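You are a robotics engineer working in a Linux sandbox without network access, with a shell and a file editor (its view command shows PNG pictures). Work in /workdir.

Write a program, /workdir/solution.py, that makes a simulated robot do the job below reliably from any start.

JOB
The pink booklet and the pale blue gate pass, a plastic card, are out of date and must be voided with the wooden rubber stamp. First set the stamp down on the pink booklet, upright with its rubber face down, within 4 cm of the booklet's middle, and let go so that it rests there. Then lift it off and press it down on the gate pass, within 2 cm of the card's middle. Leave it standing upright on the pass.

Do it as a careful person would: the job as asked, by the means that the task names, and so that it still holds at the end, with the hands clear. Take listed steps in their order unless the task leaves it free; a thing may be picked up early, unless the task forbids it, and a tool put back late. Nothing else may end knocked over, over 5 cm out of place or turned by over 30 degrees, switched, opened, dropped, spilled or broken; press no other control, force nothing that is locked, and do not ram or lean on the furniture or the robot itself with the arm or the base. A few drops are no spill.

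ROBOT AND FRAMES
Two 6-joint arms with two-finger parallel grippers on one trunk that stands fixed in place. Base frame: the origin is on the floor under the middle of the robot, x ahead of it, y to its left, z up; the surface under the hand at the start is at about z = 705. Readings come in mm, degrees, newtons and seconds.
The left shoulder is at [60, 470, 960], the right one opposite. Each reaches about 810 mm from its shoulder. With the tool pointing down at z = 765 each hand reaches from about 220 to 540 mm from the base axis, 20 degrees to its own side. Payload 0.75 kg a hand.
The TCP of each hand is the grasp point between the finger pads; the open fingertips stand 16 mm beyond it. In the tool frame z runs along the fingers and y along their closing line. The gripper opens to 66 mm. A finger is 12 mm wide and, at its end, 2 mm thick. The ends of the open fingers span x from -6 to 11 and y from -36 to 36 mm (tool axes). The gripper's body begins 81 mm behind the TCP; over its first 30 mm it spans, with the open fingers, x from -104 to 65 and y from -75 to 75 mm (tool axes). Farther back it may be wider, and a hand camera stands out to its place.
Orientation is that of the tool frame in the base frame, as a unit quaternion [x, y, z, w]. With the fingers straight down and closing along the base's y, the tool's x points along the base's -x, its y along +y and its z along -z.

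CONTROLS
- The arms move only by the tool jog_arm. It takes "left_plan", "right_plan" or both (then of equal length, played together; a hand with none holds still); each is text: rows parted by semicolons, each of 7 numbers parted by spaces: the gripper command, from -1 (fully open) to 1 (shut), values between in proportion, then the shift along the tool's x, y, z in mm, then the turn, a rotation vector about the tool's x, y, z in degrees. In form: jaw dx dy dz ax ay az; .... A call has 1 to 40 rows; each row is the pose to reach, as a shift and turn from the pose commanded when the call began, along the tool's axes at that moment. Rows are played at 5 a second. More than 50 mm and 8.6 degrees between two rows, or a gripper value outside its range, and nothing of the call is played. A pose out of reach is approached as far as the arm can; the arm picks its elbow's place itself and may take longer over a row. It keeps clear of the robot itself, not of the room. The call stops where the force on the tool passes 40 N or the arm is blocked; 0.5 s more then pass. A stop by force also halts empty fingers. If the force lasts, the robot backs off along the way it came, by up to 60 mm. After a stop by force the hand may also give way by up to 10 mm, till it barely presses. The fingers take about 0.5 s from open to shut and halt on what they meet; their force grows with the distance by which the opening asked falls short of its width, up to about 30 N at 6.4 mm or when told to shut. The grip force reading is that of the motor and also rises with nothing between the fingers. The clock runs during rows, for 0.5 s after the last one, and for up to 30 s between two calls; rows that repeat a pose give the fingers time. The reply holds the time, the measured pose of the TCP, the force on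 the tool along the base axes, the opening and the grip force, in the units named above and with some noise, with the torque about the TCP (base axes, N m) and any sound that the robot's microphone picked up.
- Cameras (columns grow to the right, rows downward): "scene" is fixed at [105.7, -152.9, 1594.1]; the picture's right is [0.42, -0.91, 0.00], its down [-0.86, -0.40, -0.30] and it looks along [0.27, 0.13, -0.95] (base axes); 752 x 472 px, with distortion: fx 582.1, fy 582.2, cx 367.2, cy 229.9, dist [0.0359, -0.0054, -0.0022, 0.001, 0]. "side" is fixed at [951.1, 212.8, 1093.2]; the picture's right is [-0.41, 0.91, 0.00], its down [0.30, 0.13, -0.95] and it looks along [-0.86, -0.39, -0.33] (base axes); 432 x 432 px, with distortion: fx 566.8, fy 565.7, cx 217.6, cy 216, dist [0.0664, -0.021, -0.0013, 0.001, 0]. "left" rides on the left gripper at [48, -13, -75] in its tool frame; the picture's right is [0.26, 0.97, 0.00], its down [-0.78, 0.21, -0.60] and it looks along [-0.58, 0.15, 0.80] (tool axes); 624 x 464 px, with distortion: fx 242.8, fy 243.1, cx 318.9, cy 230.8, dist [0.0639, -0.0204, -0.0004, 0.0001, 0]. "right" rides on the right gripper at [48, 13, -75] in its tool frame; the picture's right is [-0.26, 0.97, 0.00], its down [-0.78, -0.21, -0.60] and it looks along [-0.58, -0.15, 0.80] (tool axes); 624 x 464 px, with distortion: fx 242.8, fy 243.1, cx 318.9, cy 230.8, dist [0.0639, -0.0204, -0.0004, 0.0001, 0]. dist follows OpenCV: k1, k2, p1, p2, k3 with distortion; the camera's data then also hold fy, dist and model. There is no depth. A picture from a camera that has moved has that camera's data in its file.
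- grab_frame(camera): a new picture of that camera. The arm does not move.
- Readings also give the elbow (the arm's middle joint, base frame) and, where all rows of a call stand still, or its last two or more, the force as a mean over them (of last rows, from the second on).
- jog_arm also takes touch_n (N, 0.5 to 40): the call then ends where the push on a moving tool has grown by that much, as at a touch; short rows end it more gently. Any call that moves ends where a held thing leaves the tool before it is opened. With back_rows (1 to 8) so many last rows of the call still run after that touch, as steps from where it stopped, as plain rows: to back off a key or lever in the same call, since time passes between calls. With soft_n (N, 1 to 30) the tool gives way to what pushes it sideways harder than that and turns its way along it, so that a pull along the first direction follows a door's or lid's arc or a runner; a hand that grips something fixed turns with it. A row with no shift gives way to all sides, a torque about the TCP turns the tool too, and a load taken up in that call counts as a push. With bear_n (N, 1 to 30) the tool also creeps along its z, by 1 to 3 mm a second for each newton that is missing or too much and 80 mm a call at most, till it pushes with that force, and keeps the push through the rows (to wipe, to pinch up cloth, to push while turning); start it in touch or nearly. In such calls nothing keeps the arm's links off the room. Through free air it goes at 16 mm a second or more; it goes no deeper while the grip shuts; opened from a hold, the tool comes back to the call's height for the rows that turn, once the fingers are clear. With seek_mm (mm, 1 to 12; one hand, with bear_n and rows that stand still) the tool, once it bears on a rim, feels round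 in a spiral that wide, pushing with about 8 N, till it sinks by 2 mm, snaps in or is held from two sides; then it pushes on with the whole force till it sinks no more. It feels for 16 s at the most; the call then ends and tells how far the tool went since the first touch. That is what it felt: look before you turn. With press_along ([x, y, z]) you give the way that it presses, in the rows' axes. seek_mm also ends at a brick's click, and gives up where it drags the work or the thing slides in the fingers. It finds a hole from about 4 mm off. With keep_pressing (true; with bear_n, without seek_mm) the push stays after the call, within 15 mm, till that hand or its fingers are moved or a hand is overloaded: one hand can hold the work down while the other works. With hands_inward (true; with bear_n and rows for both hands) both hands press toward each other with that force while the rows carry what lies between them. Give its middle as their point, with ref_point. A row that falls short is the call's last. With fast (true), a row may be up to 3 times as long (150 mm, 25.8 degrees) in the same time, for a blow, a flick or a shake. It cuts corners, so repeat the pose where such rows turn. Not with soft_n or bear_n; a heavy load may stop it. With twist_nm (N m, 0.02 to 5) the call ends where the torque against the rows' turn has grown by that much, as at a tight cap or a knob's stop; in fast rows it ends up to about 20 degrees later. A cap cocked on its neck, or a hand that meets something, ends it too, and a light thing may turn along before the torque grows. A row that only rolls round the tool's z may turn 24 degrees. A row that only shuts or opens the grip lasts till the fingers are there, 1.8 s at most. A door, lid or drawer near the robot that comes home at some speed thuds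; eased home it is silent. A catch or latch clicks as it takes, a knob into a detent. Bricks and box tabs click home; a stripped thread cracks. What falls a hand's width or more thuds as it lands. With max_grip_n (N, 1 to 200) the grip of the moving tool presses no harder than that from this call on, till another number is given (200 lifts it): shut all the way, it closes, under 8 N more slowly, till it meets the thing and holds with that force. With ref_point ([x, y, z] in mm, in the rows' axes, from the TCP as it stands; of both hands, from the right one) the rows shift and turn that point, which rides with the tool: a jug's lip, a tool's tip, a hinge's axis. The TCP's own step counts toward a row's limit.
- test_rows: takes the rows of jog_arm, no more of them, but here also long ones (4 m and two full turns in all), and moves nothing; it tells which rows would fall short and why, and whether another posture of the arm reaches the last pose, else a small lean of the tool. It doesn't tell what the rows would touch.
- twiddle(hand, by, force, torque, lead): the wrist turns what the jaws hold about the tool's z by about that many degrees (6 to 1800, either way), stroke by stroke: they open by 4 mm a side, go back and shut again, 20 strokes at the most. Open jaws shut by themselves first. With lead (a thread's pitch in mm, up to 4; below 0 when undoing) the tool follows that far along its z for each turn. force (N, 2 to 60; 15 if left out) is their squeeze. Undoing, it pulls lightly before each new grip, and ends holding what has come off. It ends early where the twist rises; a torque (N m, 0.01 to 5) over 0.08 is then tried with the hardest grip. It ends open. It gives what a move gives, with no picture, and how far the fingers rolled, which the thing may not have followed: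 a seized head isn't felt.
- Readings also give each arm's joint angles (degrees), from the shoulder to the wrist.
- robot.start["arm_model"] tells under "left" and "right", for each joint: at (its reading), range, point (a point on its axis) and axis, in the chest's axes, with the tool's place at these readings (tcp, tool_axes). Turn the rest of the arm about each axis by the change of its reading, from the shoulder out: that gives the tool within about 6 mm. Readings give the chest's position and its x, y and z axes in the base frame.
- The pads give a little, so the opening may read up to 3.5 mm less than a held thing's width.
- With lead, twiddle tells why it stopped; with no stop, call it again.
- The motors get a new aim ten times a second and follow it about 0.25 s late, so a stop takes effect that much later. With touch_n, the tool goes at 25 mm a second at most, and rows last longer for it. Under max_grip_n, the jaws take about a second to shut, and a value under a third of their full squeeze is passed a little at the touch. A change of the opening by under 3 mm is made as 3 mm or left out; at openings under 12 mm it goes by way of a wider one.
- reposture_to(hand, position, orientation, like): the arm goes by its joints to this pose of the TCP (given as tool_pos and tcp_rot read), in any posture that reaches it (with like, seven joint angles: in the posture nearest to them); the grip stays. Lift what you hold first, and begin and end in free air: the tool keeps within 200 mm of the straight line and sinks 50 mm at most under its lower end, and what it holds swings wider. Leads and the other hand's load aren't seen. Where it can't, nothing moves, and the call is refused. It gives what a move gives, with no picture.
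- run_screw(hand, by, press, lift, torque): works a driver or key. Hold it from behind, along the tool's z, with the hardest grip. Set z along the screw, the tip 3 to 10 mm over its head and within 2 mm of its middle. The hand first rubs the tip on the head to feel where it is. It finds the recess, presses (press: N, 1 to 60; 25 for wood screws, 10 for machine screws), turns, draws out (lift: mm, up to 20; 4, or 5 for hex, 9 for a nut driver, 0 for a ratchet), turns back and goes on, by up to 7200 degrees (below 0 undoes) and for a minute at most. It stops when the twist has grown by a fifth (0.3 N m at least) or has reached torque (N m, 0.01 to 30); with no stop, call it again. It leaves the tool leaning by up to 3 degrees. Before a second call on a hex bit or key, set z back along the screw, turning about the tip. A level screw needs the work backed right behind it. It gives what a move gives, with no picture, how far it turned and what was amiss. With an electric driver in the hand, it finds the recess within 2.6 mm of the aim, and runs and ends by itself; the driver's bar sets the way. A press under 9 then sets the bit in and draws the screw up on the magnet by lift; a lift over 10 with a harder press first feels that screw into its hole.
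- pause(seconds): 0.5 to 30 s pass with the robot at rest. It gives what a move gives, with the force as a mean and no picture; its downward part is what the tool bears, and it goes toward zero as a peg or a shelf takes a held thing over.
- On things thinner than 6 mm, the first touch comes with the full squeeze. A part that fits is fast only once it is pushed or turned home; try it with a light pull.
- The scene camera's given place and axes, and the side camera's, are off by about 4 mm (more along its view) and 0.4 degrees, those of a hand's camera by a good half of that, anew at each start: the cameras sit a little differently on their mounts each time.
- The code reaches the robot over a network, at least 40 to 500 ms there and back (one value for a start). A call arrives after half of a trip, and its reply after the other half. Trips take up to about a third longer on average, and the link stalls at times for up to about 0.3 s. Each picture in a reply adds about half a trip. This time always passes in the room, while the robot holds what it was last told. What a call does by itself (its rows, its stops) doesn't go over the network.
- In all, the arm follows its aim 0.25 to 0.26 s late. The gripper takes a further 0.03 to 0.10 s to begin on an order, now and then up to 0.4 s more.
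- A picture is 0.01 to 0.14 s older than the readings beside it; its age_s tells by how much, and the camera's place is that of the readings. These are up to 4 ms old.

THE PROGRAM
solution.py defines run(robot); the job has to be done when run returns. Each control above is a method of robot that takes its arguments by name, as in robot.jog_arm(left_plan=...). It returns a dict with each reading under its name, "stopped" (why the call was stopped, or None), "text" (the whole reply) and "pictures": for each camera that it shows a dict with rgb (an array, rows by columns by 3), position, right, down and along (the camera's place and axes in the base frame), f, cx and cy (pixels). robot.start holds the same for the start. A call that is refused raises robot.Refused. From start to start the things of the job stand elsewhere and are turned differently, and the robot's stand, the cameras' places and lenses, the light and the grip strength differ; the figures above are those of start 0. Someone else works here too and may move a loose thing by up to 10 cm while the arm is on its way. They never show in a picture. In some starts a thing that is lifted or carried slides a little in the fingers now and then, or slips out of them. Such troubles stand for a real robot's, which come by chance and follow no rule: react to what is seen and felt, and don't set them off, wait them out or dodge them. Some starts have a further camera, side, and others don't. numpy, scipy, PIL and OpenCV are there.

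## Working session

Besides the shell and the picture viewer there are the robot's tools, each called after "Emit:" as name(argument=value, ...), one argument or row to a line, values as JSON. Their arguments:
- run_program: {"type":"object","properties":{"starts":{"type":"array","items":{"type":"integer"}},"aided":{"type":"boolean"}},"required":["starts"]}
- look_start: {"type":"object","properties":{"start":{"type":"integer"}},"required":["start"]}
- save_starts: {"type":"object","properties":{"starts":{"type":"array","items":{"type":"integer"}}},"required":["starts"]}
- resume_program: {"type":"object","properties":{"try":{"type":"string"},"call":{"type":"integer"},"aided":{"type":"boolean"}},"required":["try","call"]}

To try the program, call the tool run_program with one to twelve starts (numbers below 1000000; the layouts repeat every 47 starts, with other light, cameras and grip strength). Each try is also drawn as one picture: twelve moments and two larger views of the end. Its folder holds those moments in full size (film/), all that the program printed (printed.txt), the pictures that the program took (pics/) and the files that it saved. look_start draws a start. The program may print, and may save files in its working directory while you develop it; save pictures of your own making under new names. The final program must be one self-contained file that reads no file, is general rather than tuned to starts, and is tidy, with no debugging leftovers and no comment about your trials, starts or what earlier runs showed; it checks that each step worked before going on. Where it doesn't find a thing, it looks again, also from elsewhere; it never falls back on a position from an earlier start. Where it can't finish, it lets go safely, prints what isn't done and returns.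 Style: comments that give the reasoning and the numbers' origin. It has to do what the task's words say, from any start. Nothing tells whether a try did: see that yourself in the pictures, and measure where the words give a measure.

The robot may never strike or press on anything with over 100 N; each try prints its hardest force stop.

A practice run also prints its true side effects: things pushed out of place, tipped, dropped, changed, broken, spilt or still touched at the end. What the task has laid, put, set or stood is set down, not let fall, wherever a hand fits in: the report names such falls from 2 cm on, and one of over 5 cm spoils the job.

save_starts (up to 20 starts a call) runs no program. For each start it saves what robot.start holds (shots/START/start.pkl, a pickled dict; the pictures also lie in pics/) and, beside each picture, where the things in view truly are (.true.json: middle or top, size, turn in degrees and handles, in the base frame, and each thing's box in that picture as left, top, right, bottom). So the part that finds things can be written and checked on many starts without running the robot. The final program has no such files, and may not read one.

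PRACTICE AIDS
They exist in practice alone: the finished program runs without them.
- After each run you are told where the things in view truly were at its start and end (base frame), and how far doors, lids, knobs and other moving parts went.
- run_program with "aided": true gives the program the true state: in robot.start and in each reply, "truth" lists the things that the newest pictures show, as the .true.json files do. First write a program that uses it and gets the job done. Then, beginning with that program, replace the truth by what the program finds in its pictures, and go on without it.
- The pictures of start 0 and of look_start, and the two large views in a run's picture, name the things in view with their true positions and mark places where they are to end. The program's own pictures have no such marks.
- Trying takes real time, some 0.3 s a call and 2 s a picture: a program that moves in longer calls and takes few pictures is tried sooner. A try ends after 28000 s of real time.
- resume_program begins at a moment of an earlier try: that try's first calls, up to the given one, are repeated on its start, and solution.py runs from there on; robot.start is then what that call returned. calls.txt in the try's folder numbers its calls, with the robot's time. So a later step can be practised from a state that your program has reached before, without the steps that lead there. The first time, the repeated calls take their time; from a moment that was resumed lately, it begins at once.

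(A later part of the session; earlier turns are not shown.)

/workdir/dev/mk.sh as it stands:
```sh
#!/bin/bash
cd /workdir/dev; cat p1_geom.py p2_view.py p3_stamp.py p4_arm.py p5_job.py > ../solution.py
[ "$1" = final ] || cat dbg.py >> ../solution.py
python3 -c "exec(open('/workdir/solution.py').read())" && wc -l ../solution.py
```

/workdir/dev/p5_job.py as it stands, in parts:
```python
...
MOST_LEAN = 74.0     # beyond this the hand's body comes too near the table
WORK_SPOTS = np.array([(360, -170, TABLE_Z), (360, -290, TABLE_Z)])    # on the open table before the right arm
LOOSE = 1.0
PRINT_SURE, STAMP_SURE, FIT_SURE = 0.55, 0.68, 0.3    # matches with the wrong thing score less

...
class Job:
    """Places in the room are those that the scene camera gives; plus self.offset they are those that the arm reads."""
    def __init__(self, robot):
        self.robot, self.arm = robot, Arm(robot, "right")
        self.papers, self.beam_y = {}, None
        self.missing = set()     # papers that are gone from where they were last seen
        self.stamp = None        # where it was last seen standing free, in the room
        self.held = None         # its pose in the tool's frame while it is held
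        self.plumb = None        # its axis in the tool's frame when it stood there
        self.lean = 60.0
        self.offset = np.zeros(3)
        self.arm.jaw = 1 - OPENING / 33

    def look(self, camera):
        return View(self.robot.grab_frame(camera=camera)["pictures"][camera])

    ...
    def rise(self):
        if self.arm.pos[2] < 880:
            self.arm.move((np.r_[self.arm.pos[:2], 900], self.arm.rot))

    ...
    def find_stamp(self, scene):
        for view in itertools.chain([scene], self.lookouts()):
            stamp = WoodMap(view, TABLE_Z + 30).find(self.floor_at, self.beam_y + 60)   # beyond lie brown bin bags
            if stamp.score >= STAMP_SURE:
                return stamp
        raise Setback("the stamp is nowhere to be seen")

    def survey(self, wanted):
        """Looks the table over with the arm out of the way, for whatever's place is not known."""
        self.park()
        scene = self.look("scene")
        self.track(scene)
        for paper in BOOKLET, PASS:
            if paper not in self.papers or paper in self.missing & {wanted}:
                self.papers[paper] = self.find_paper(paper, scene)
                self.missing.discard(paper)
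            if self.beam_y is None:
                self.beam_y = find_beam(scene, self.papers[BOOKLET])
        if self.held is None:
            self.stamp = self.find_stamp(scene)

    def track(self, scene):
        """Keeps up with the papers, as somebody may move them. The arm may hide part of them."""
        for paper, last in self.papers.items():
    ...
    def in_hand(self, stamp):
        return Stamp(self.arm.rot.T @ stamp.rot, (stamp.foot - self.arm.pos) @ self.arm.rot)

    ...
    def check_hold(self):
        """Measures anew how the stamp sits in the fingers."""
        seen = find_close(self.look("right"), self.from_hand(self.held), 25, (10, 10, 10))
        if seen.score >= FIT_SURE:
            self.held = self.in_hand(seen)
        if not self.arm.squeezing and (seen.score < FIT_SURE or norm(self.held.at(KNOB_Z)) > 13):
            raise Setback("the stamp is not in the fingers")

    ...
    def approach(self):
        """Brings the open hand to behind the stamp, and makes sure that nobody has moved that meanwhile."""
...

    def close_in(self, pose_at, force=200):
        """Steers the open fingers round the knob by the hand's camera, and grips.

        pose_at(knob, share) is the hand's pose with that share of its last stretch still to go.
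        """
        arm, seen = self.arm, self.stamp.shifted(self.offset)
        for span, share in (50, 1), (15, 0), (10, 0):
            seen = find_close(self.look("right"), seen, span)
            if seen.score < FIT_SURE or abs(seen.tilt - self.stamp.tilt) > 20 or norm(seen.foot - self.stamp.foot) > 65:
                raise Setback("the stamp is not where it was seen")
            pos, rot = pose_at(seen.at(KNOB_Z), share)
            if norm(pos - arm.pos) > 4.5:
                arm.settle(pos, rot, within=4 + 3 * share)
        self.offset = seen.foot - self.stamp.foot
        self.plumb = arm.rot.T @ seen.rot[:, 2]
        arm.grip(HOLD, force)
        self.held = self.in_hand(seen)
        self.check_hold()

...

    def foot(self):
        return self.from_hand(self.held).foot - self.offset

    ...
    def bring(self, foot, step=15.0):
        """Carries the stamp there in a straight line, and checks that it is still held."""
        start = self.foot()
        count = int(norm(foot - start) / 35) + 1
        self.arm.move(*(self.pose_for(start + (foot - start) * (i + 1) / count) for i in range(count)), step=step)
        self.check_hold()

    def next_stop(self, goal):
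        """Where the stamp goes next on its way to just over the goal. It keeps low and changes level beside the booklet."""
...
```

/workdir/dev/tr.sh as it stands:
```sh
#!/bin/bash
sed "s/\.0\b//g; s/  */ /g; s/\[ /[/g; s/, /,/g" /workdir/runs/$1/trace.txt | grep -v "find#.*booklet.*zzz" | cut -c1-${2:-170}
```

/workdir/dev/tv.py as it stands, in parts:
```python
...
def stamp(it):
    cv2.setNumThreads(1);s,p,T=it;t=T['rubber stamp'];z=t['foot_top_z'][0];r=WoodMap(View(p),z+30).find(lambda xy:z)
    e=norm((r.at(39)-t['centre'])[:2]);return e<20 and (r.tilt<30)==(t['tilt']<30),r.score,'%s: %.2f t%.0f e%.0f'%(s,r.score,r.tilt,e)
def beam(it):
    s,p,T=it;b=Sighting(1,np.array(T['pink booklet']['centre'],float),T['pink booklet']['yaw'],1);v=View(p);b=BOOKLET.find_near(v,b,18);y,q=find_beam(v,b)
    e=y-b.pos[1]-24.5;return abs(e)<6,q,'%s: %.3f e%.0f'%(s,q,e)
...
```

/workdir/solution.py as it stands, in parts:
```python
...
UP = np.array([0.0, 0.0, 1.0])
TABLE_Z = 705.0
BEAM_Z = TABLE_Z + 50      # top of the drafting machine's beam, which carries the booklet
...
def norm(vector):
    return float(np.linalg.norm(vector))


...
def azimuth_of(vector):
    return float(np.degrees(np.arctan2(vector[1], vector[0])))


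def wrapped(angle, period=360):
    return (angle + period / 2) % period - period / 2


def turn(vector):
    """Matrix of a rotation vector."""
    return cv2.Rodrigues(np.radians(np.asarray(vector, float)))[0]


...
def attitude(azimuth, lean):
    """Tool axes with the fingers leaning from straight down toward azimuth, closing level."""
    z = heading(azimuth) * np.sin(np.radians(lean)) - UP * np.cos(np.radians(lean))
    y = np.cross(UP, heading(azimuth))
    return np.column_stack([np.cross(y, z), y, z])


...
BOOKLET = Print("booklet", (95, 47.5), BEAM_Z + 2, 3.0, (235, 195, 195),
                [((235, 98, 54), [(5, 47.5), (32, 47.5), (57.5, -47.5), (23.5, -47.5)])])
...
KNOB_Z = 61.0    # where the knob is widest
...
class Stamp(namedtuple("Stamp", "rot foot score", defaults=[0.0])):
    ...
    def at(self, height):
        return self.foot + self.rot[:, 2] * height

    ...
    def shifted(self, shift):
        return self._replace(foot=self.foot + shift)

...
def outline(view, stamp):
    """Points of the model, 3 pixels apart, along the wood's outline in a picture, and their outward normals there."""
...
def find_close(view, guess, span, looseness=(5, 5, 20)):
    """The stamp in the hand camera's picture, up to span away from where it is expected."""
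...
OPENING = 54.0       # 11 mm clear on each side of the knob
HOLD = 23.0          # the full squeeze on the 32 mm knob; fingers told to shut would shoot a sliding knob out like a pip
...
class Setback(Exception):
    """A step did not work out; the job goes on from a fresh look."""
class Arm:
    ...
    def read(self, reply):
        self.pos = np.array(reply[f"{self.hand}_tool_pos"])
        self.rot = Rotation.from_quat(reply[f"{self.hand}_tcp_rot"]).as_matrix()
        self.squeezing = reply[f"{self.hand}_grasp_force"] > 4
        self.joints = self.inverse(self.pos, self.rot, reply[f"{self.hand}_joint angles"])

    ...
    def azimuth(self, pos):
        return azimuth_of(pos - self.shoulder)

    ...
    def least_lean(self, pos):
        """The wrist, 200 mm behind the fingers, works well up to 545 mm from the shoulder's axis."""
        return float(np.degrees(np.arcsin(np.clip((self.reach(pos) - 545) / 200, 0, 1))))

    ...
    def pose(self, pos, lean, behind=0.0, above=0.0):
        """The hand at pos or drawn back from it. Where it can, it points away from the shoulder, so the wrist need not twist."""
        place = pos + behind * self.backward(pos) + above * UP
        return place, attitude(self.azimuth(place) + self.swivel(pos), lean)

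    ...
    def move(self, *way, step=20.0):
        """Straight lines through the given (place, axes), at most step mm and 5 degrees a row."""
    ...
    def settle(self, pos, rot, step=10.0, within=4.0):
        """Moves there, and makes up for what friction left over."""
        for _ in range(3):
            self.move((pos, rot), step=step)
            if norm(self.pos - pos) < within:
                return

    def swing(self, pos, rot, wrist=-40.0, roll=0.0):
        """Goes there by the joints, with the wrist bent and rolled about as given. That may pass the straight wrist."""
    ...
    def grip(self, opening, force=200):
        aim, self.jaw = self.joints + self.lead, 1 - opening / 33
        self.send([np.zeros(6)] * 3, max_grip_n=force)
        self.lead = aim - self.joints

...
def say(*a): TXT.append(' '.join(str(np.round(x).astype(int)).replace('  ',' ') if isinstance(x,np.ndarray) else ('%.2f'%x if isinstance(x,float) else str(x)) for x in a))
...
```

```bash
cd /workdir/dev; python3 - <<'E'
s=open('p5_job.py').read()
old=s[s.index("    def close_in"):s.index("    def foot(self)")]
new='''    def close_in(self, pose_at, least_fit=FIT_SURE):
        """Steers the open fingers round the knob by the hand's camera. Returns the stamp as last seen, in the arm's terms.

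        pose_at(knob, share) is the hand's pose with that share of its last stretch still to go.
        """
        arm, seen = self.arm, self.stamp.shifted(self.offset)
        for span, share in (50, 1), (15, 0), (10, 0):
            seen = find_close(self.look("right"), seen, span)
            if seen.score < least_fit or abs(seen.tilt - self.stamp.tilt) > 20 or norm(seen.foot - self.stamp.foot) > 65:
                raise Setback("the stamp is not where it was seen")
            pos, rot = pose_at(seen.at(KNOB_Z), share)
            if norm(pos - arm.pos) > 4.5:
                arm.settle(pos, rot, within=4 + 3 * share)
        self.offset = seen.at(KNOB_Z) - self.stamp.at(KNOB_Z)
        return seen

    def pick_up(self):
        """Takes the standing stamp from behind, a little under the knob's middle so that it has some way to slide."""
        arm = self.arm
        self.lean = float(np.clip(arm.least_lean(self.goal(BOOKLET)), 60, 66))
        # Closing fingers drag the stamp to their middle, and a booklet with it: let that be toward the beam.
        toward_beam = np.clip(self.beam_y - self.papers[BOOKLET].pos[1], -3, 3) * (self.stamp.foot[2] > BEAM_Z - 10)
        self.approach()
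        seen = self.close_in(lambda knob, share: arm.pose(knob + (0, toward_beam, -2), self.lean, 42 * share, 8 * share))
        self.plumb = arm.rot.T @ seen.rot[:, 2]
        arm.grip(HOLD)
        self.held = self.in_hand(seen)
        self.check_hold()

    def stand_up(self):
        """Rights a fallen stamp where it first stood. Lifted by its knob in a loose grip, it swings down and hangs upright."""
        arm, knob, home = self.arm, self.stamp.at(KNOB_Z) + self.offset, self.home + self.offset + KNOB_Z * UP
        roll = wrapped(arm.azimuth(knob) - azimuth_of(self.stamp.rot[:, 2]), 180)    # the fingers close across its axis
        rot, home_rot = (attitude(arm.azimuth(place), arm.least_lean(place)) @ turn(UP * roll) for place in (knob, home))
        self.rise()
        arm.swing(knob - 70 * rot[:, 2] + 70 * UP, rot, wrist=45, roll=roll)
        arm.move((knob - 70 * rot[:, 2] + 20 * UP, rot))
        # The fingertips, 16 mm beyond the TCP, stay just off the table. A lying stamp shows less of its outline.
        self.close_in(lambda knob, share: (knob + 7 * UP - 45 * share * rot[:, 2], rot), least_fit=0.2)
        arm.grip(HOLD, force=1)
        top = arm.pos[2] + KNOB_Z
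        arm.move((np.r_[arm.pos[:2], top], rot), (np.r_[home[:2], top], home_rot), step=8)
        arm.move((home + 3 * UP, home_rot), step=4)
        arm.grip(OPENING)
        self.stamp = None

'''
s=s.replace(old,new)
s=s.replace("LOOSE = 1.0\n","")
s=s.replace("WORK_SPOTS = np.array([(360, -170, TABLE_Z), (360, -290, TABLE_Z)])    # on the open table before the right arm\n","")
s=s.replace("""        self.held = None         # its pose""","""        self.home = None         # where it was first seen
        self.held = None         # its pose""")
s=s.replace("""            self.stamp = self.find_stamp(scene)
""","""            self.stamp = self.find_stamp(scene)
        if self.home is None:
            self.home = np.r_[self.stamp.at(39)[:2], TABLE_Z]
""")
open('p5_job.py','w').write(s)
E
cat > fake_topple.py <<'E'

_carry=Job.carry
def _fake_carry(s,paper):
    if not ST.get('faked'):
        ST['faked']=1
        rs=np.random.RandomState(int(abs(s.stamp.foot[0])*7)%1000)
        goal=s.goal(paper)
        s.bring(s.next_stop(goal))
        if rs.rand()<0.7: s.bring(s.next_stop(goal)); 
        a=s.arm
        a.move((a.pos+20*UP,a.rot))
        r=turn(a.rot[:,2]*rs.uniform(-60,60))@a.rot
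        r=turn(r[:,1]*rs.choice([0,20]))@r
        a.move((a.pos,r))
        a.grip(OPENING); a.move((a.pos+60*UP,a.rot))
        say('!!FAKE dropped')
        s.check_hold()
    return _carry(s,paper)
Job.carry=_fake_carry
E
./mk.sh; cat fake_topple.py >> ../solution.py
```

```text
1024 ../solution.py
```

Emit:
run_program(
  starts=[116,117,119,120,121],
  aided=true,
)

```text
start 116: the program ran to its end; ended at 144 s after 105 calls; force stops 0; side effects: none; picture: runs/021_start116/film.png
truly, at the start (base frame, mm): rubber stamp middle [325.0, -63.0, 744.0], turned -90.0 degrees; pink booklet middle [438.0, 84.0, 756.0], turned -138.0 degrees; expired gate pass middle [407.0, -218.0, 706.0], turned -98.0 degrees; sketch book middle [468.0, 262.0, 883.0], turned -91.0 degrees; garden catalogue middle [475.0, 276.0, 868.0], turned -91.0 degrees; bin bag roll middle [332.0, 198.0, 738.0], turned -93.0 degrees; rural architecture book middle [474.0, 290.0, 860.0], turned -91.0 degrees; stove catalogue middle [478.0, 303.0, 858.0], turned -91.0 degrees; ironwork catalogue middle [481.0, 314.0, 855.0], turned -91.0 degrees; magazine file middle [468.0, 303.0, 862.0], turned -91.0 degrees; roof light catalogue middle [483.0, 326.0, 853.0], turned -91.0 degrees; stair catalogue middle [476.0, 338.0, 860.0], turned -91.0 degrees; filled bin bag middle [665.0, -165.0, 781.0]; bin bag roll tail middle [295.0, 302.0, 710.0], its own corners [[256.0, 367.0, 705.0], [249.0, 247.0, 710.0], [334.0, 242.0, 708.0], [340.0, 362.0, 705.0]], 96% lying open; drafting machine beam middle [638.0, 108.0, 740.0], slid to 0.0 (shut -420.0, open 20.0); drafting tape middle [580.0, -415.0, 714.0], turned -90.0 degrees
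truly, at the end (base frame, mm): rubber stamp middle [403.0, -219.0, 745.0], turned -134.0 degrees; pink booklet middle [439.0, 86.0, 756.0], turned -138.0 degrees; expired gate pass middle [407.0, -218.0, 706.0], turned -98.0 degrees; stair catalogue middle [476.0, 338.0, 860.0], turned -91.0 degrees; drafting tape middle [580.0, -415.0, 714.0], turned -90.0 degrees; sketch book middle [468.0, 262.0, 883.0], turned -91.0 degrees; roof light catalogue middle [483.0, 326.0, 853.0], turned -91.0 degrees; ironwork catalogue middle [481.0, 314.0, 855.0], turned -91.0 degrees; stove catalogue middle [478.0, 303.0, 858.0], turned -91.0 degrees; rural architecture book middle [474.0, 290.0, 860.0], turned -91.0 degrees; garden catalogue middle [475.0, 276.0, 868.0], turned -91.0 degrees; filled bin bag middle [665.0, -165.0, 781.0]; eraser middle [560.0, -485.0, 711.0], turned -20.0 degrees; magazine file middle [468.0, 303.0, 862.0], turned -91.0 degrees; clutch pencil middle [590.0, -570.0, 710.0], turned 2.0 degrees
truly, parts that move: drafting machine beam slides from -420 (shut) to 20 (open) mm: 0 at the start, -0.1 to 0 on the way, -0 at the end; calculator one key slides from 0 (shut) to 3 (open) mm: -0 at the start, -0 to -0 on the way, -0 at the end; calculator equals key slides from 0 (shut) to 3 (open) mm: -0 at the start, -0 to -0 on the way, -0 at the end; calculator clear key slides from 0 (shut) to 3 (open) mm: -0 at the start, -0 to -0 on the way, -0 at the end; calculator zero key slides from 0 (shut) to 3 (open) mm: -0 at the start, -0 to -0 on the way, -0 at the end; calculator two key slides from 0 (shut) to 3 (open) mm: -0 at the start, -0 to -0 on the way, -0 at the end; drawing lamp upper arm turns from -5 (shut) to 35 (open) degrees: -0 at the start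, -0 to -0 on the way, -0 at the end
Trying again: the stamp is not in the fingers.
The stamp stands 23 mm from the middle of the booklet.
The stamp stands 4 mm from the middle of the gate pass.

start 117: the program ran to its end; ended at 188 s after 108 calls; force stops 0; side effects: stamp on the floor; stamp was dropped, not set down; picture: runs/021_start117/film.png
truly, at the start (base frame, mm): rubber stamp middle [311.0, -217.0, 744.0], turned -90.0 degrees; pink booklet middle [438.0, 84.0, 756.0], turned -138.0 degrees; expired gate pass middle [387.0, -183.0, 706.0], turned 61.0 degrees; sketch book middle [468.0, 263.0, 883.0], turned -91.0 degrees; rural architecture book middle [474.0, 290.0, 860.0], turned -91.0 degrees; bin bag roll middle [332.0, 198.0, 738.0], turned -93.0 degrees; ironwork catalogue middle [481.0, 314.0, 855.0], turned -91.0 degrees; roof light catalogue middle [483.0, 326.0, 853.0], turned -91.0 degrees; magazine file middle [468.0, 303.0, 862.0], turned -91.0 degrees; stair catalogue middle [476.0, 338.0, 860.0], turned -91.0 degrees; drafting tape middle [580.0, -415.0, 714.0], turned -90.0 degrees; eraser middle [560.0, -485.0, 711.0], turned -20.0 degrees; bin bag roll tail middle [295.0, 302.0, 710.0], its own corners [[255.0, 367.0, 705.0], [249.0, 247.0, 710.0], [334.0, 242.0, 708.0], [340.0, 362.0, 705.0]], 96% lying open; drafting machine beam middle [638.0, 109.0, 740.0], slid to 0.0 (shut -420.0, open 20.0); filled bin bag middle [665.0, -165.0, 781.0]; clutch pencil middle [590.0, -570.0, 710.0], turned 2.0 degrees
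truly, at the end (base frame, mm): rubber stamp middle [168.0, -267.0, 39.0], turned -44.0 degrees; pink booklet middle [438.0, 84.0, 756.0], turned -138.0 degrees; expired gate pass middle [387.0, -183.0, 706.0], turned 61.0 degrees; drafting tape middle [580.0, -415.0, 714.0], turned -90.0 degrees; eraser middle [560.0, -485.0, 711.0], turned -20.0 degrees; stair catalogue middle [476.0, 338.0, 860.0], turned -91.0 degrees; sketch book middle [468.0, 263.0, 883.0], turned -91.0 degrees; roof light catalogue middle [483.0, 326.0, 853.0], turned -91.0 degrees; ironwork catalogue middle [481.0, 314.0, 855.0], turned -91.0 degrees; rural architecture book middle [474.0, 290.0, 860.0], turned -91.0 degrees; filled bin bag middle [665.0, -165.0, 781.0]; clutch pencil middle [590.0, -570.0, 710.0], turned 2.0 degrees; magazine file middle [468.0, 303.0, 862.0], turned -91.0 degrees; clutch pencil middle [590.0, -600.0, 710.0], turned -3.0 degrees; calculator clear key middle [540.0, -667.0, 722.0], slid to -0.0 (shut 0.0, open 3.0); calculator one key middle [566.0, -669.0, 722.0], slid to -0.0 (shut 0.0, open 3.0)
truly, parts that move: drafting machine beam slides from -420 (shut) to 20 (open) mm: 0 at the start, 0 to 0 on the way, 0 at the end; folded drafting arm protractor head turns from -45 (shut) to 45 (open) degrees: -0 at the start, -0 to -0 on the way, -0 at the end; calculator four key slides from 0 (shut) to 3 (open) mm: -0 at the start, -0 to -0 on the way, -0 at the end; calculator five key slides from 0 (shut) to 3 (open) mm: -0 at the start, -0 to -0 on the way, -0 at the end; calculator eight key slides from 0 (shut) to 3 (open) mm: -0 at the start, -0 to -0 on the way, -0 at the end; calculator seven key slides from 0 (shut) to 3 (open) mm: -0 at the start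, -0 to -0 on the way, -0 at the end; calculator clear key slides from 0 (shut) to 3 (open) mm: -0 at the start, -0 to -0 on the way, -0 at the end; calculator one key slides from 0 (shut) to 3 (open) mm: -0 at the start, -0 to -0 on the way, -0 at the end
Trying again: the stamp is not in the fingers.
Trying again: the stamp is nowhere to be seen.
Trying again: the stamp is nowhere to be seen.
Trying again: the stamp is nowhere to be seen.
Trying again: the stamp is nowhere to be seen.
Trying again: the stamp is nowhere to be seen.
Trying again: the stamp is nowhere to be seen.
Trying again: the stamp is nowhere to be seen.
Trying again: the stamp is nowhere to be seen.
Trying again: the stamp is nowhere to be seen.
Not stamped: the booklet and the gate pass, as the stamp could not be set on the booklet.

start 119: the program ran to its end; ended at 140 s after 118 calls; force stops 0; side effects: none; picture: runs/021_start119/film.png
truly, at the start (base frame, mm): rubber stamp middle [438.0, -71.0, 744.0], turned -90.0 degrees; pink booklet middle [388.0, 134.0, 756.0], turned -138.0 degrees; expired gate pass middle [355.0, -8.0, 706.0], turned 94.0 degrees; sketch book middle [418.0, 312.0, 883.0], turned -91.0 degrees; rural architecture book middle [424.0, 340.0, 860.0], turned -91.0 degrees; stove catalogue middle [428.0, 353.0, 858.0], turned -91.0 degrees; ironwork catalogue middle [431.0, 364.0, 855.0], turned -91.0 degrees; roof light catalogue middle [433.0, 376.0, 853.0], turned -91.0 degrees; stair catalogue middle [426.0, 388.0, 860.0], turned -91.0 degrees; magazine file middle [418.0, 353.0, 862.0], turned -91.0 degrees; bin bag roll middle [282.0, 248.0, 738.0], turned -93.0 degrees; bin bag roll tail middle [245.0, 352.0, 710.0], its own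 corners [[206.0, 417.0, 705.0], [199.0, 297.0, 710.0], [284.0, 292.0, 708.0], [290.0, 412.0, 705.0]], 96% lying open; drafting machine beam middle [588.0, 158.0, 740.0], slid to 0.0 (shut -420.0, open 20.0); filled bin bag middle [615.0, -115.0, 781.0]; drawing lamp upper arm middle [733.0, 41.0, 1080.0], turned to -0.0 degrees (shut -5.0, open 35.0)
truly, at the end (base frame, mm): rubber stamp middle [358.0, 12.0, 745.0], turned -80.0 degrees; pink booklet middle [388.0, 137.0, 756.0], turned -138.0 degrees; expired gate pass middle [355.0, 8.0, 706.0], turned 92.0 degrees; stair catalogue middle [426.0, 388.0, 860.0], turned -91.0 degrees; sketch book middle [418.0, 312.0, 883.0], turned -91.0 degrees; casement catalogue middle [431.0, 396.0, 858.0], turned -91.0 degrees; stove catalogue middle [428.0, 353.0, 858.0], turned -91.0 degrees; ironwork catalogue middle [431.0, 364.0, 855.0], turned -91.0 degrees; roof light catalogue middle [433.0, 376.0, 853.0], turned -91.0 degrees; rural architecture book middle [424.0, 340.0, 860.0], turned -91.0 degrees; filled bin bag middle [615.0, -115.0, 781.0]; bin bag roll middle [282.0, 248.0, 738.0], turned -93.0 degrees; magazine file middle [418.0, 353.0, 862.0], turned -91.0 degrees; drafting machine beam middle [588.0, 158.0, 740.0], slid to -0.0 (shut -420.0, open 20.0); drafting tape middle [530.0, -365.0, 714.0], turned -90.0 degrees
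truly, parts that move: drafting machine beam slides from -420 (shut) to 20 (open) mm: 0 at the start, 0 to 0 on the way, -0 at the end; drawing lamp upper arm turns from -5 (shut) to 35 (open) degrees: -0 at the start, -0 to -0 on the way, -0 at the end; calculator clear key slides from 0 (shut) to 3 (open) mm: -0 at the start, -0 to -0 on the way, -0 at the end; calculator one key slides from 0 (shut) to 3 (open) mm: -0 at the start, -0 to -0 on the way, -0 at the end; calculator zero key slides from 0 (shut) to 3 (open) mm: -0 at the start, -0 to -0 on the way, -0 at the end; calculator two key slides from 0 (shut) to 3 (open) mm: -0 at the start, -0 to -0 on the way, -0 at the end; calculator equals key slides from 0 (shut) to 3 (open) mm: -0 at the start, -0 to -0 on the way, -0 at the end
Trying again: the stamp is not in the fingers.
Trying again: the right arm was stopped: stopped in row 11 (right hand): the held thing left the tool; the commanded pose is now the measured one.
The stamp stands 23 mm from the middle of the booklet.
The stamp stands 5 mm from the middle of the gate pass.

start 120: the program ran to its end; ended at 302 s after 229 calls; force stops 0; side effects: pink leaflet was pushed out of place; picture: runs/021_start120/film.png
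truly, at the start (base frame, mm): rubber stamp middle [262.0, -60.0, 744.0], turned -90.0 degrees; pink booklet middle [438.0, 84.0, 756.0], turned -138.0 degrees; expired gate pass middle [412.0, -76.0, 706.0], turned -42.0 degrees; sketch book middle [468.0, 262.0, 883.0], turned -91.0 degrees; garden catalogue middle [475.0, 276.0, 868.0], turned -91.0 degrees; rural architecture book middle [474.0, 290.0, 860.0], turned -91.0 degrees; stove catalogue middle [478.0, 303.0, 858.0], turned -91.0 degrees; ironwork catalogue middle [481.0, 314.0, 855.0], turned -91.0 degrees; roof light catalogue middle [483.0, 326.0, 853.0], turned -91.0 degrees; stair catalogue middle [476.0, 338.0, 860.0], turned -91.0 degrees; casement catalogue middle [481.0, 346.0, 858.0], turned -91.0 degrees; magazine file middle [468.0, 303.0, 862.0], turned -91.0 degrees; bin bag roll middle [332.0, 198.0, 738.0], turned -93.0 degrees; bin bag roll tail middle [295.0, 302.0, 710.0], its own corners [[256.0, 367.0, 705.0], [249.0, 247.0, 710.0], [334.0, 242.0, 708.0], [340.0, 362.0, 705.0]], 96% lying open; drafting machine beam middle [638.0, 108.0, 740.0], slid to 0.0 (shut -420.0, open 20.0); filled bin bag middle [665.0, -165.0, 781.0]
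truly, at the end (base frame, mm): rubber stamp middle [381.0, -9.0, 744.0], turned -85.0 degrees; pink booklet middle [501.0, 13.0, 706.0], turned 172.0 degrees; expired gate pass middle [425.0, -76.0, 706.0], turned -37.0 degrees; bin bag roll middle [332.0, 198.0, 738.0], turned -93.0 degrees; stair catalogue middle [476.0, 338.0, 860.0], turned -91.0 degrees; casement catalogue middle [481.0, 346.0, 858.0], turned -91.0 degrees; sketch book middle [468.0, 262.0, 883.0], turned -91.0 degrees; roof light catalogue middle [483.0, 326.0, 853.0], turned -91.0 degrees; ironwork catalogue middle [481.0, 314.0, 855.0], turned -91.0 degrees; stove catalogue middle [478.0, 303.0, 858.0], turned -91.0 degrees; rural architecture book middle [474.0, 290.0, 860.0], turned -91.0 degrees; garden catalogue middle [475.0, 276.0, 868.0], turned -91.0 degrees; filled bin bag middle [665.0, -165.0, 781.0]; drafting machine beam middle [638.0, 108.0, 740.0], slid to -0.0 (shut -420.0, open 20.0); magazine file middle [468.0, 303.0, 862.0], turned -91.0 degrees; bin bag roll tail middle [295.0, 302.0, 710.0], its own corners [[256.0, 367.0, 705.0], [249.0, 247.0, 710.0], [334.0, 242.0, 708.0], [340.0, 362.0, 705.0]], 96% lying open
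truly, parts that move: drafting machine beam slides from -420 (shut) to 20 (open) mm: 0 at the start, 0 to 0 on the way, -0 at the end; folded drafting arm protractor head turns from -45 (shut) to 45 (open) degrees: -0 at the start, -0 to -0 on the way, -0 at the end; calculator clear key slides from 0 (shut) to 3 (open) mm: -0 at the start, -0 to -0 on the way, -0 at the end; calculator one key slides from 0 (shut) to 3 (open) mm: -0 at the start, -0 to -0 on the way, -0 at the end; calculator zero key slides from 0 (shut) to 3 (open) mm: -0 at the start, -0 to -0 on the way, -0 at the end; calculator four key slides from 0 (shut) to 3 (open) mm: -0 at the start, -0 to -0 on the way, -0 at the end; calculator two key slides from 0 (shut) to 3 (open) mm: -0 at the start, -0 to -0 on the way, -0 at the end; calculator seven key slides from 0 (shut) to 3 (open) mm: -0 at the start, -0 to -0 on the way, -0 at the end
Trying again: the stamp is not in the fingers.
Trying again: the right arm was stopped: stopped in row 10 (right hand): the held thing left the tool; the commanded pose is now the measured one.
Trying again: the right arm was stopped: stopped in row 5 (right hand): the held thing left the tool; the commanded pose is now the measured one.
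Trying again: the stamp met nothing.
Trying again: the stamp met nothing.
Trying again: the stamp met nothing.
Trying again: the stamp met nothing.
Trying again: the stamp met nothing.
Trying again: the stamp met nothing.
Trying again: the stamp met nothing.
Not stamped: the booklet and the gate pass, as the stamp could not be set on the booklet.

start 121: the program ran to its end; ended at 155 s after 104 calls; force stops 0; side effects: stamp tipped; stamp on the floor; stamp was dropped, not set down; picture: runs/021_start121/film.png
truly, at the start (base frame, mm): rubber stamp middle [230.0, -14.0, 744.0], turned -90.0 degrees; pink booklet middle [388.0, 84.0, 756.0], turned -138.0 degrees; expired gate pass middle [382.0, -25.0, 706.0], turned -120.0 degrees; sketch book middle [418.0, 262.0, 883.0], turned -91.0 degrees; rural architecture book middle [424.0, 290.0, 860.0], turned -91.0 degrees; stair catalogue middle [426.0, 338.0, 860.0], turned -91.0 degrees; filled bin bag middle [615.0, -165.0, 781.0]; magazine file middle [418.0, 303.0, 862.0], turned -91.0 degrees; bin bag roll middle [282.0, 198.0, 738.0], turned -93.0 degrees; bin bag roll tail middle [245.0, 302.0, 710.0], its own corners [[206.0, 367.0, 705.0], [199.0, 247.0, 710.0], [284.0, 242.0, 708.0], [290.0, 362.0, 705.0]], 96% lying open; drafting machine beam middle [588.0, 108.0, 740.0], slid to 0.0 (shut -420.0, open 20.0); drawing lamp upper arm middle [733.0, -9.0, 1080.0], turned to -0.0 degrees (shut -5.0, open 35.0); drafting tape middle [530.0, -415.0, 714.0], turned -90.0 degrees
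truly, at the end (base frame, mm): rubber stamp middle [309.0, -115.0, 16.0], turned -179.0 degrees; pink booklet middle [388.0, 84.0, 756.0], turned -138.0 degrees; expired gate pass middle [382.0, -25.0, 706.0], turned -120.0 degrees; drafting tape middle [530.0, -415.0, 714.0], turned -90.0 degrees; eraser middle [510.0, -485.0, 711.0], turned -20.0 degrees; stair catalogue middle [426.0, 338.0, 860.0], turned -91.0 degrees; sketch book middle [418.0, 262.0, 883.0], turned -91.0 degrees; filled bin bag middle [615.0, -165.0, 781.0]; rural architecture book middle [424.0, 290.0, 860.0], turned -91.0 degrees; clutch pencil middle [540.0, -570.0, 710.0], turned 2.0 degrees; magazine file middle [418.0, 303.0, 862.0], turned -91.0 degrees; clutch pencil middle [540.0, -600.0, 710.0], turned -3.0 degrees; calculator one key middle [516.0, -669.0, 722.0], slid to -0.0 (shut 0.0, open 3.0); calculator four key middle [542.0, -671.0, 722.0], slid to -0.0 (shut 0.0, open 3.0); folded drafting arm protractor head middle [432.0, 615.0, 766.0], turned to -0.0 degrees (shut -45.0, open 45.0); calculator seven key middle [568.0, -673.0, 722.0], slid to -0.0 (shut 0.0, open 3.0)
truly, parts that move: drafting machine beam slides from -420 (shut) to 20 (open) mm: 0 at the start, 0 to 0 on the way, 0 at the end; drawing lamp upper arm turns from -5 (shut) to 35 (open) degrees: -0 at the start, -0 to -0 on the way, -0 at the end; folded drafting arm protractor head turns from -45 (shut) to 45 (open) degrees: -0 at the start, -0 to -0 on the way, -0 at the end; calculator one key slides from 0 (shut) to 3 (open) mm: -0 at the start, -0 to -0 on the way, -0 at the end; calculator four key slides from 0 (shut) to 3 (open) mm: -0 at the start, -0 to -0 on the way, -0 at the end; calculator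 seven key slides from 0 (shut) to 3 (open) mm: -0 at the start, -0 to -0 on the way, -0 at the end; calculator eight key slides from 0 (shut) to 3 (open) mm: -0 at the start, -0 to -0 on the way, -0 at the end
Trying again: the stamp is not where it was seen.
Trying again: the stamp is not where it was seen.
Trying again: the stamp is not where it was seen.
Trying again: the stamp is not where it was seen.
Trying again: the stamp is not where it was seen.
Trying again: the stamp is not in the fingers.
Trying again: the stamp is nowhere to be seen.
Trying again: the stamp is nowhere to be seen.
Trying again: the stamp is nowhere to be seen.
Trying again: the stamp is nowhere to be seen.
Not stamped: the booklet and the gate pass, as the stamp could not be set on the booklet.
```

```bash
cd /workdir; dev/tr.sh 021_start121 | head -48; dev/tr.sh 021_start120 | sed -n '22,84p'
```

```text
 jog t6 [358 444 1149] F [-11 0 -13] g 66.00 0 j [1 96 -1] 
SURVEY offset [0 0 0]
 rep t9 [438 -436 910] F [13 2 -5] g 66.00 0 j [-1 -14 1] 
 find#0 b 0.78 v1 err [5 6 1]
 find#0 g 0.73 v1 err [5 7 0]
 findS#0 0.85 tilt 0 [234 -8 744] err [4 6 0]
PICK_UP offset [0 0 0]
 rep t14 [270 -76 881] F [-9 -8 4] g 66.00 0 j [-98 -56 48] 
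 jog t16 [269 -74 809] F [-6 -8 6] g 54.00 0 j [-91 -55 35] 
 close#2 0.21 tilt 1 d [0 5 0] err [4 12 0] inhand [-4 4 91] T [230,-14,744] 0
!!PRINT Trying again: the stamp is not where it was seen.
 jog t18 [269 -74 808] F [-6 -7 6] g 54.00 0 j [-91 -55 35] 
SURVEY offset [0 0 0]
 jog t20 [268 -76 893] F [-1 -1 -9] g 54.00 0 j [-100 -56 52] 
 rep t22 [438 -435 912] F [12 0 -8] g 54.00 0 j [0 -15 0] 
 findS#3 0.85 tilt 0 [234 -8 744] err [4 6 0]
PICK_UP offset [0 0 0]
 rep t26 [270 -76 882] F [-10 -8 3] g 54.00 0 j [-98 -56 47] 
 jog t28 [268 -73 809] F [-7 -9 7] g 54.00 0 j [-91 -55 35] 
 close#5 0.20 tilt 1 d [-13 -2 -5] err [-9 4 -5] inhand [2 20 90] T [230,-14,744] 0
!!PRINT Trying again: the stamp is not where it was seen.
 jog t30 [269 -73 808] F [-6 -7 6] g 54.00 0 j [-90 -55 35] 
SURVEY offset [0 0 0]
 jog t32 [268 -74 892] F [-2 0 -8] g 54.00 0 j [-100 -56 52] 
 rep t35 [438 -435 911] F [12 2 -8] g 54.00 0 j [-1 -16 0] 
 findS#6 0.85 tilt 0 [234 -8 744] err [4 6 0]
PICK_UP offset [0 0 0]
 rep t39 [270 -76 881] F [-9 -8 3] g 54.00 0 j [-98 -56 48] 
 jog t41 [268 -76 810] F [-6 -9 7] g 54.00 0 j [-91 -55 35] 
 close#8 0.21 tilt 1 d [-11 -7 -3] err [-7 -1 -3] inhand [3 18 88] T [230,-14,744] 0
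!!PRINT Trying again: the stamp is not where it was seen.
 jog t43 [268 -76 810] F [-6 -7 6] g 54.00 0 j [-91 -55 35] 
SURVEY offset [0 0 0]
 jog t45 [266 -75 896] F [-2 0 -8] g 54.00 0 j [-100 -56 52] 
 rep t48 [438 -435 911] F [11 2 -9] g 54.00 0 j [0 -15 -1] 
 findS#9 0.85 tilt 0 [234 -8 744] err [4 6 0]
PICK_UP offset [0 0 0]
 rep t52 [270 -76 881] F [-8 -8 3] g 54.00 0 j [-98 -56 47] 
 jog t53 [270 -75 810] F [-6 -8 6] g 54.00 0 j [-91 -55 35] 
 close#11 0.21 tilt 1 d [-12 -5 -4] err [-8 2 -4] inhand [3 20 90] T [230,-14,744] 0
!!PRINT Trying again: the stamp is not where it was seen.
 jog t55 [270 -74 809] F [-7 -6 7] g 54.00 0 j [-91 -55 35] 
SURVEY offset [0 0 0]
 jog t57 [269 -74 893] F [-2 -1 -8] g 54.00 0 j [-100 -56 52] 
 rep t60 [438 -436 911] F [13 2 -8] g 54.00 0 j [-1 -15 0] 
 findS#12 0.85 tilt 0 [234 -8 744] err [4 6 0]
PICK_UP offset [0 0 0]
 rep t64 [270 -76 881] F [-9 -7 3] g 54.00 0 j [-98 -56 48] 
 close#7 0.46 tilt 3 d [0 0 0] err [-1 6 -3] inhand [1 -1 -4] T [319,-8,762] 1
 jog t32 [314 -1 796] F [7 8 -12] g 25.60 9 j [-29 -33 15] 
 jog t34 [313 0 796] F [3 5 -7] g 25.60 8 j [-29 -33 -26] 
 !!MOVED C [412,-76,706] [424,-83,706] -42.00 -33.00 0
 jog t37 [313 0 796] F [2 2 -1] g 53.60 0 j [-29 -33 -26] 
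 jog t38 [311 -3 853] F [6 10 -10] g 53.60 0 j [-37 -25 -17] 
!!FAKE dropped
 close#8 0.10 tilt 32 d [-25 6 5] err [-102 14 139] inhand [-19 15 -7] T [371,-26,721] 89
!!PRINT Trying again: the stamp is not in the fingers.
 jog t40 [311 -3 853] F [6 10 -9] g 53.60 0 j [-37 -25 -17] 
SURVEY offset [5 1 -3]
 jog t42 [310 -5 898] F [-1 -2 -7] g 53.60 0 j [-49 -20 -4] 
 rep t44 [438 -436 911] F [12 3 -7] g 53.60 0 j [0 -15 0] 
 find#9 g 0.86 v1 err [-6 4 0]
 !!TRACKED gate pass [11 -7 0]
 findS#9 0.72 tilt 90 [363 -23 721] err [-8 3 0]
STAND_UP offset [5 1 -3]
 rep t48 [381 -19 850] F [-13 -20 0] g 53.60 0 j [0 68 20] 
 jog t49 [380 -17 799] F [4 5 6] g 53.60 0 j [0 62 20] 
 close#10 0.58 tilt 90 d [7 -6 -6] err [4 -1 -9] inhand [-6 -7 87] T [371,-26,721] 89
 jog t52 [387 -22 754] F [1 3 5] g 53.60 0 j [0 58 19] 
 jog t53 [392 -17 757] F [1 2 -6] g 53.60 0 j [0 57 19] 
 jog t54 [391 -18 762] F [14 19 -8] g 53.60 0 j [0 57 19] 
 close#11 0.56 tilt 90 d [-1 1 2] err [3 0 -7] inhand [0 2 49] T [371,-26,721] 89
 !!MOVED B [440,86,756] [484,41,738] -138.00 -172.00 31
 jog t56 [394 -12 722] F [-13 -17 7] g 53.80 0 j [0 54 19] 
 !!MOVED B [484,41,738] [502,12,706] -172.00 173.00 0
 close#12 0.56 tilt 90 d [-2 -1 0] err [2 0 -7] inhand [5 0 7] T [370,-27,721] 89
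 !!MOVED C [424,-83,706] [420,-74,706] -33.00 -33.00 0
 jog t60 [395 -10 721] F [-12 -17 5] g 29.30 2 j [0 54 19] 
 jog t62 [395 -9 771] F [-1 0 -8] g 27.20 6 j [0 60 18] stopped in row 10 (right hand): the held thing left the tool; the commanded pose is now the measured one !!
!!PRINT Trying again: the right arm was stopped: stopped in row 10 (right hand): the held thing left the tool; the commanded pose is now the measured one.
STAND_UP offset [9 -4 -7]
 jog t65 [395 -10 838] F [-6 -8 -1] g 23.40 0 j [0 68 18] stopped in row 5 (right hand): the held thing left the tool; the commanded pose is now the measured one !!
!!PRINT Trying again: the right arm was stopped: stopped in row 5 (right hand): the held thing left the tool; the commanded pose is now the measured one.
 jog t67 [396 -11 838] F [5 6 2] g 54.30 0 j [0 68 18] 
SURVEY offset [9 -4 -7]
 jog t68 [395 -10 901] F [-3 -2 -8] g 54.30 0 j [0 77 18] 
 rep t71 [438 -436 911] F [13 2 -4] g 54.30 0 j [0 -14 0] 
 find#13 b 0.63 v1 err [-23 9 51]
 find#13 g 0.80 v1 err [-6 4 0]
 !!TRACKED booklet [46 -68 0]
 !!TRACKED gate pass [1 7 0]
 findS#13 0.81 tilt 0 [374 -8 744] err [-6 6 0]
PICK_UP offset [9 -4 -7]
 rep t75 [338 -78 872] F [-7 -10 6] g 54.30 0 j [0 -26 0] 
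 jog t76 [337 -76 804] F [-4 -9 8] g 54.30 0 j [1 -39 0] 
 close#15 0.62 tilt 2 d [-3 4 6] err [0 5 -1] inhand [-8 5 89] T [380,-13,744] 0
 jog t80 [355 -45 765] F [-5 -10 8] g 54.30 0 j [-1 -39 0] 
 close#16 0.60 tilt 2 d [0 -1 0] err [0 4 -1] inhand [-22 0 37] T [380,-13,744] 0
 jog t82 [378 -9 756] F [-9 -11 8] g 54.30 0 j [0 -33 0] 
 jog t83 [378 -10 756] F [6 12 -12] g 54.30 0 j [0 -33 0] 
 jog t84 [380 -10 762] F [6 8 -11] g 54.30 0 j [0 -33 0] 
 close#17 0.56 tilt 3 d [0 1 0] err [0 5 -1] inhand [-4 1 -1] T [380,-13,744] 0
 jog t86 [380 -9 763] F [3 5 -6] g 26.60 12 j [0 -34 0] 
 close#18 0.54 tilt 3 d [1 0 1] err [1 4 -1] inhand [-3 0 -1] T [380,-13,745] 0
CARRY offset [6 -1 -1]
 jog t88 [380 -9 782] F [6 10 -14] g 26.60 13 j [0 -31 0] 
 close#19 0.59 tilt 2 d [0 -1 0] err [0 4 -1] inhand [-3 0 -1] T [380,-14,764] 0
 see#20 0.79 d [2 -4 0] err [-5 1 0]
 find#20 g 0.48 v0.2 err [-5 3 0]
 jog t91 [349 -53 786] F [6 10 -12] g 26.60 12 j [-12 -40 5] 
 close#21 0.59 tilt 2 d [0 0 0] err [-1 4 -1] inhand [-3 0 -2] T [350,-57,768] 1
```

View /workdir/runs/021_start121/film.png

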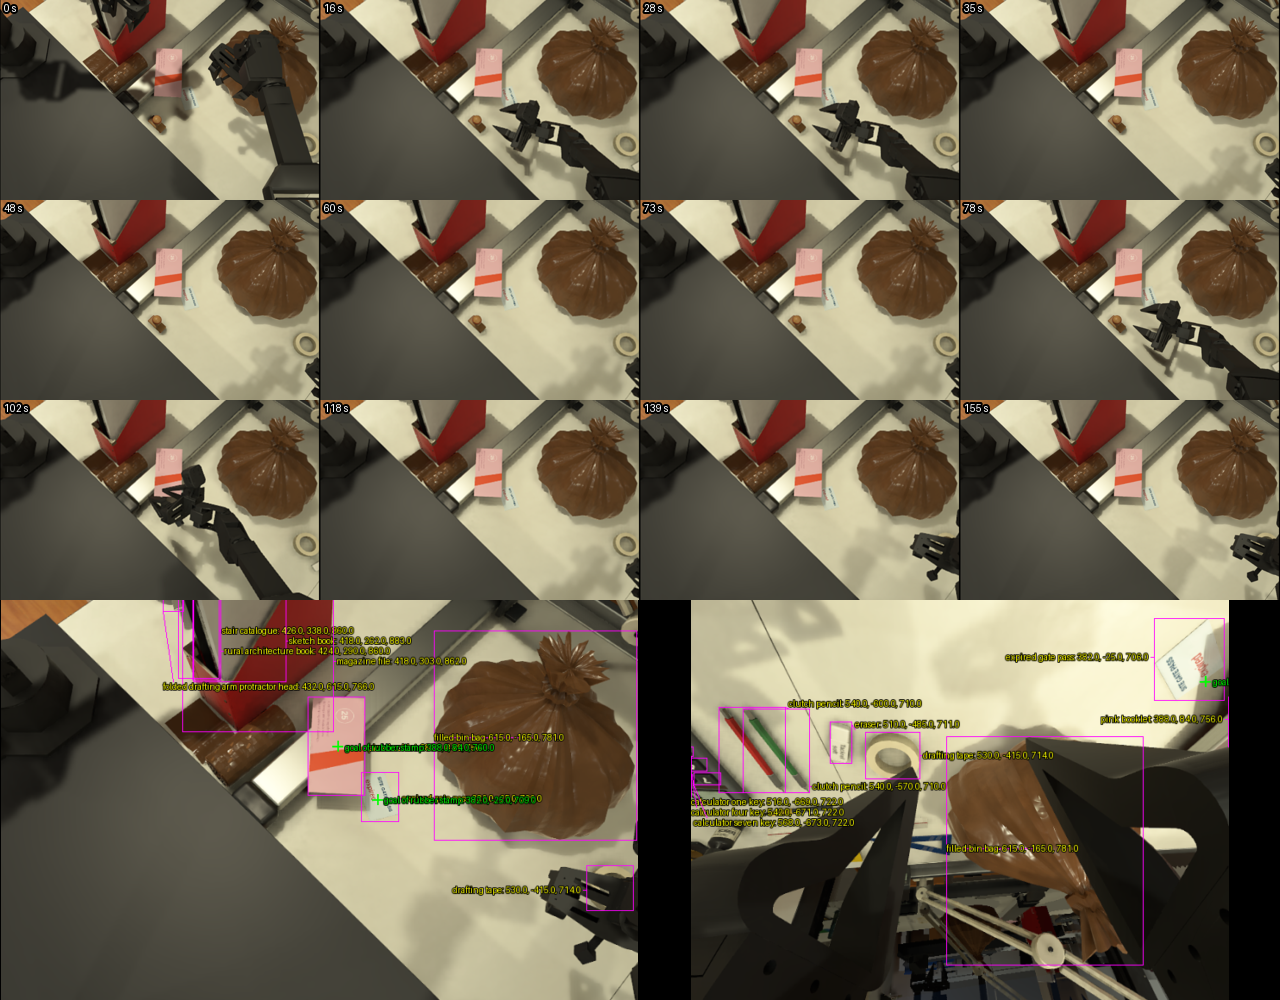

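```bash
cd /workdir/dev; cat sh.py; python3 sh.py 021_start121 2 5 17 18; cd ..; dev/tr.sh 021_start121 | sed -n '48,80p'
```

```text
import sys,logs;from mont import mont
exec(''.join(open(f).read() for f in('p1_geom.py','p2_view.py','p3_stamp.py')))
# usage: sh.py RUN idx... : scene pictures are shown from above, hand pictures halved
ims=[];L=None
for a in sys.argv[1:]:
    if '_' in a: L=logs.load(a);continue
    mark=a.endswith('m');t,c,p,o=L[int(a.rstrip('m'))];v=View(p)
    if c=='scene':
        rgb,cl=v.from_above([v.rgb,v.clear],np.array([200,-330.]),np.array([620,230.]),706,1.4)
        if mark: rgb[...,2]+=(1-cl)*90
        im=np.clip(rgb,0,255).astype(np.uint8).transpose(1,0,2)[::-1,::-1].copy()
    else: im=cv2.resize(p['rgb'][::-1,::-1],(401,298),interpolation=cv2.INTER_AREA)
    cv2.putText(im,a,(4,18),0,.6,(255,255,0),2);ims.append(im)
mont(ims,min(len(ims),3 if len(ims)!=4 and len(ims)<7 else 4),'m1.png')
 rep t64 [270 -76 881] F [-9 -7 3] g 54.00 0 j [-98 -56 48] 
 jog t66 [269 -74 808] F [-7 -6 6] g 54.00 0 j [-90 -54 35] 
 close#14 0.23 tilt 1 d [-12 -9 -5] err [-8 -3 -5] inhand [4 22 85] T [230,-14,744] 0
!!PRINT Trying again: the stamp is not where it was seen.
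 jog t68 [269 -73 807] F [-6 -7 7] g 54.00 0 j [-90 -54 35] 
SURVEY offset [0 0 0]
 jog t70 [266 -75 893] F [-2 0 -8] g 54.00 0 j [-100 -56 52] 
 rep t72 [438 -435 912] F [12 2 -8] g 54.00 0 j [0 -15 0] 
 findS#15 0.85 tilt 0 [234 -8 744] err [4 6 0]
PICK_UP offset [0 0 0]
 rep t77 [270 -76 881] F [-10 -8 4] g 54.00 0 j [-98 -56 48] 
 jog t78 [270 -76 808] F [-7 -8 6] g 54.00 0 j [-91 -55 35] 
 close#17 0.56 tilt 3 d [-13 -15 -11] err [-9 -8 -11] inhand [11 25 86] T [230,-14,744] 0
 jog t81 [248 -52 754] F [-8 -9 7] g 54.00 0 j [-103 -62 35] 
 jog t82 [243 -57 752] F [8 10 -12] g 54.00 0 j [-103 -63 35] 
 jog t83 [248 -56 760] F [-3 -1 -8] g 54.00 0 j [-103 -63 34] 
 close#18 0.53 tilt 3 d [2 3 0] err [-7 -6 -10] inhand [-18 -3 40] T [230,-14,744] 0
 jog t85 [225 -18 752] F [-8 -10 7] g 54.00 0 j [-102 -61 37] 
 close#19 0.51 tilt 4 d [1 2 3] err [-6 -4 -8] inhand [-6 1 -2] T [230,-14,744] 0
 jog t86 [224 -20 751] F [9 10 -11] g 54.00 0 j [-100 -60 37] 
 jog t87 [223 -18 757] F [8 8 -12] g 54.00 0 j [-99 -60 36] 
 jog t89 [223 -18 758] F [6 8 -4] g 27.40 17 j [-99 -60 36] 
 close#20 0.49 tilt 3 d [-2 -2 0] err [-6 -5 -8] inhand [1 2 -1] T [228,-15,744] 0
 jog t90 [222 -17 778] F [-3 -1 -9] g 27.40 17 j [-103 -62 40] 
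 close#21 0.56 tilt 3 d [1 0 2] err [-5 -4 -9] inhand [-1 2 -2] T [227,-15,766] 0
 jog t93 [255 5 780] F [8 9 -12] g 27.40 16 j [-67 -44 30] 
 close#22 0.54 tilt 4 d [0 1 -2] err [-10 0 -7] inhand [0 2 0] T [262,4,765] 1
 jog t94 [254 5 800] F [6 9 -12] g 27.40 17 j [-69 -44 32] 
 jog t96 [254 3 800] F [4 6 -10] g 27.40 17 j [-70 -43 61] 
 jog t98 [254 3 801] F [4 6 -10] g 54.40 0 j [-70 -43 61] !! heard: thud
 jog t99 [254 2 861] F [7 9 -8] g 54.40 0 j [-79 -41 73] 
!!FAKE dropped
 close#23 0.10 tilt 24 d [18 13 -1] err [-39 108 844] inhand [-13 -14 9] T [309,-115,16] 89
```

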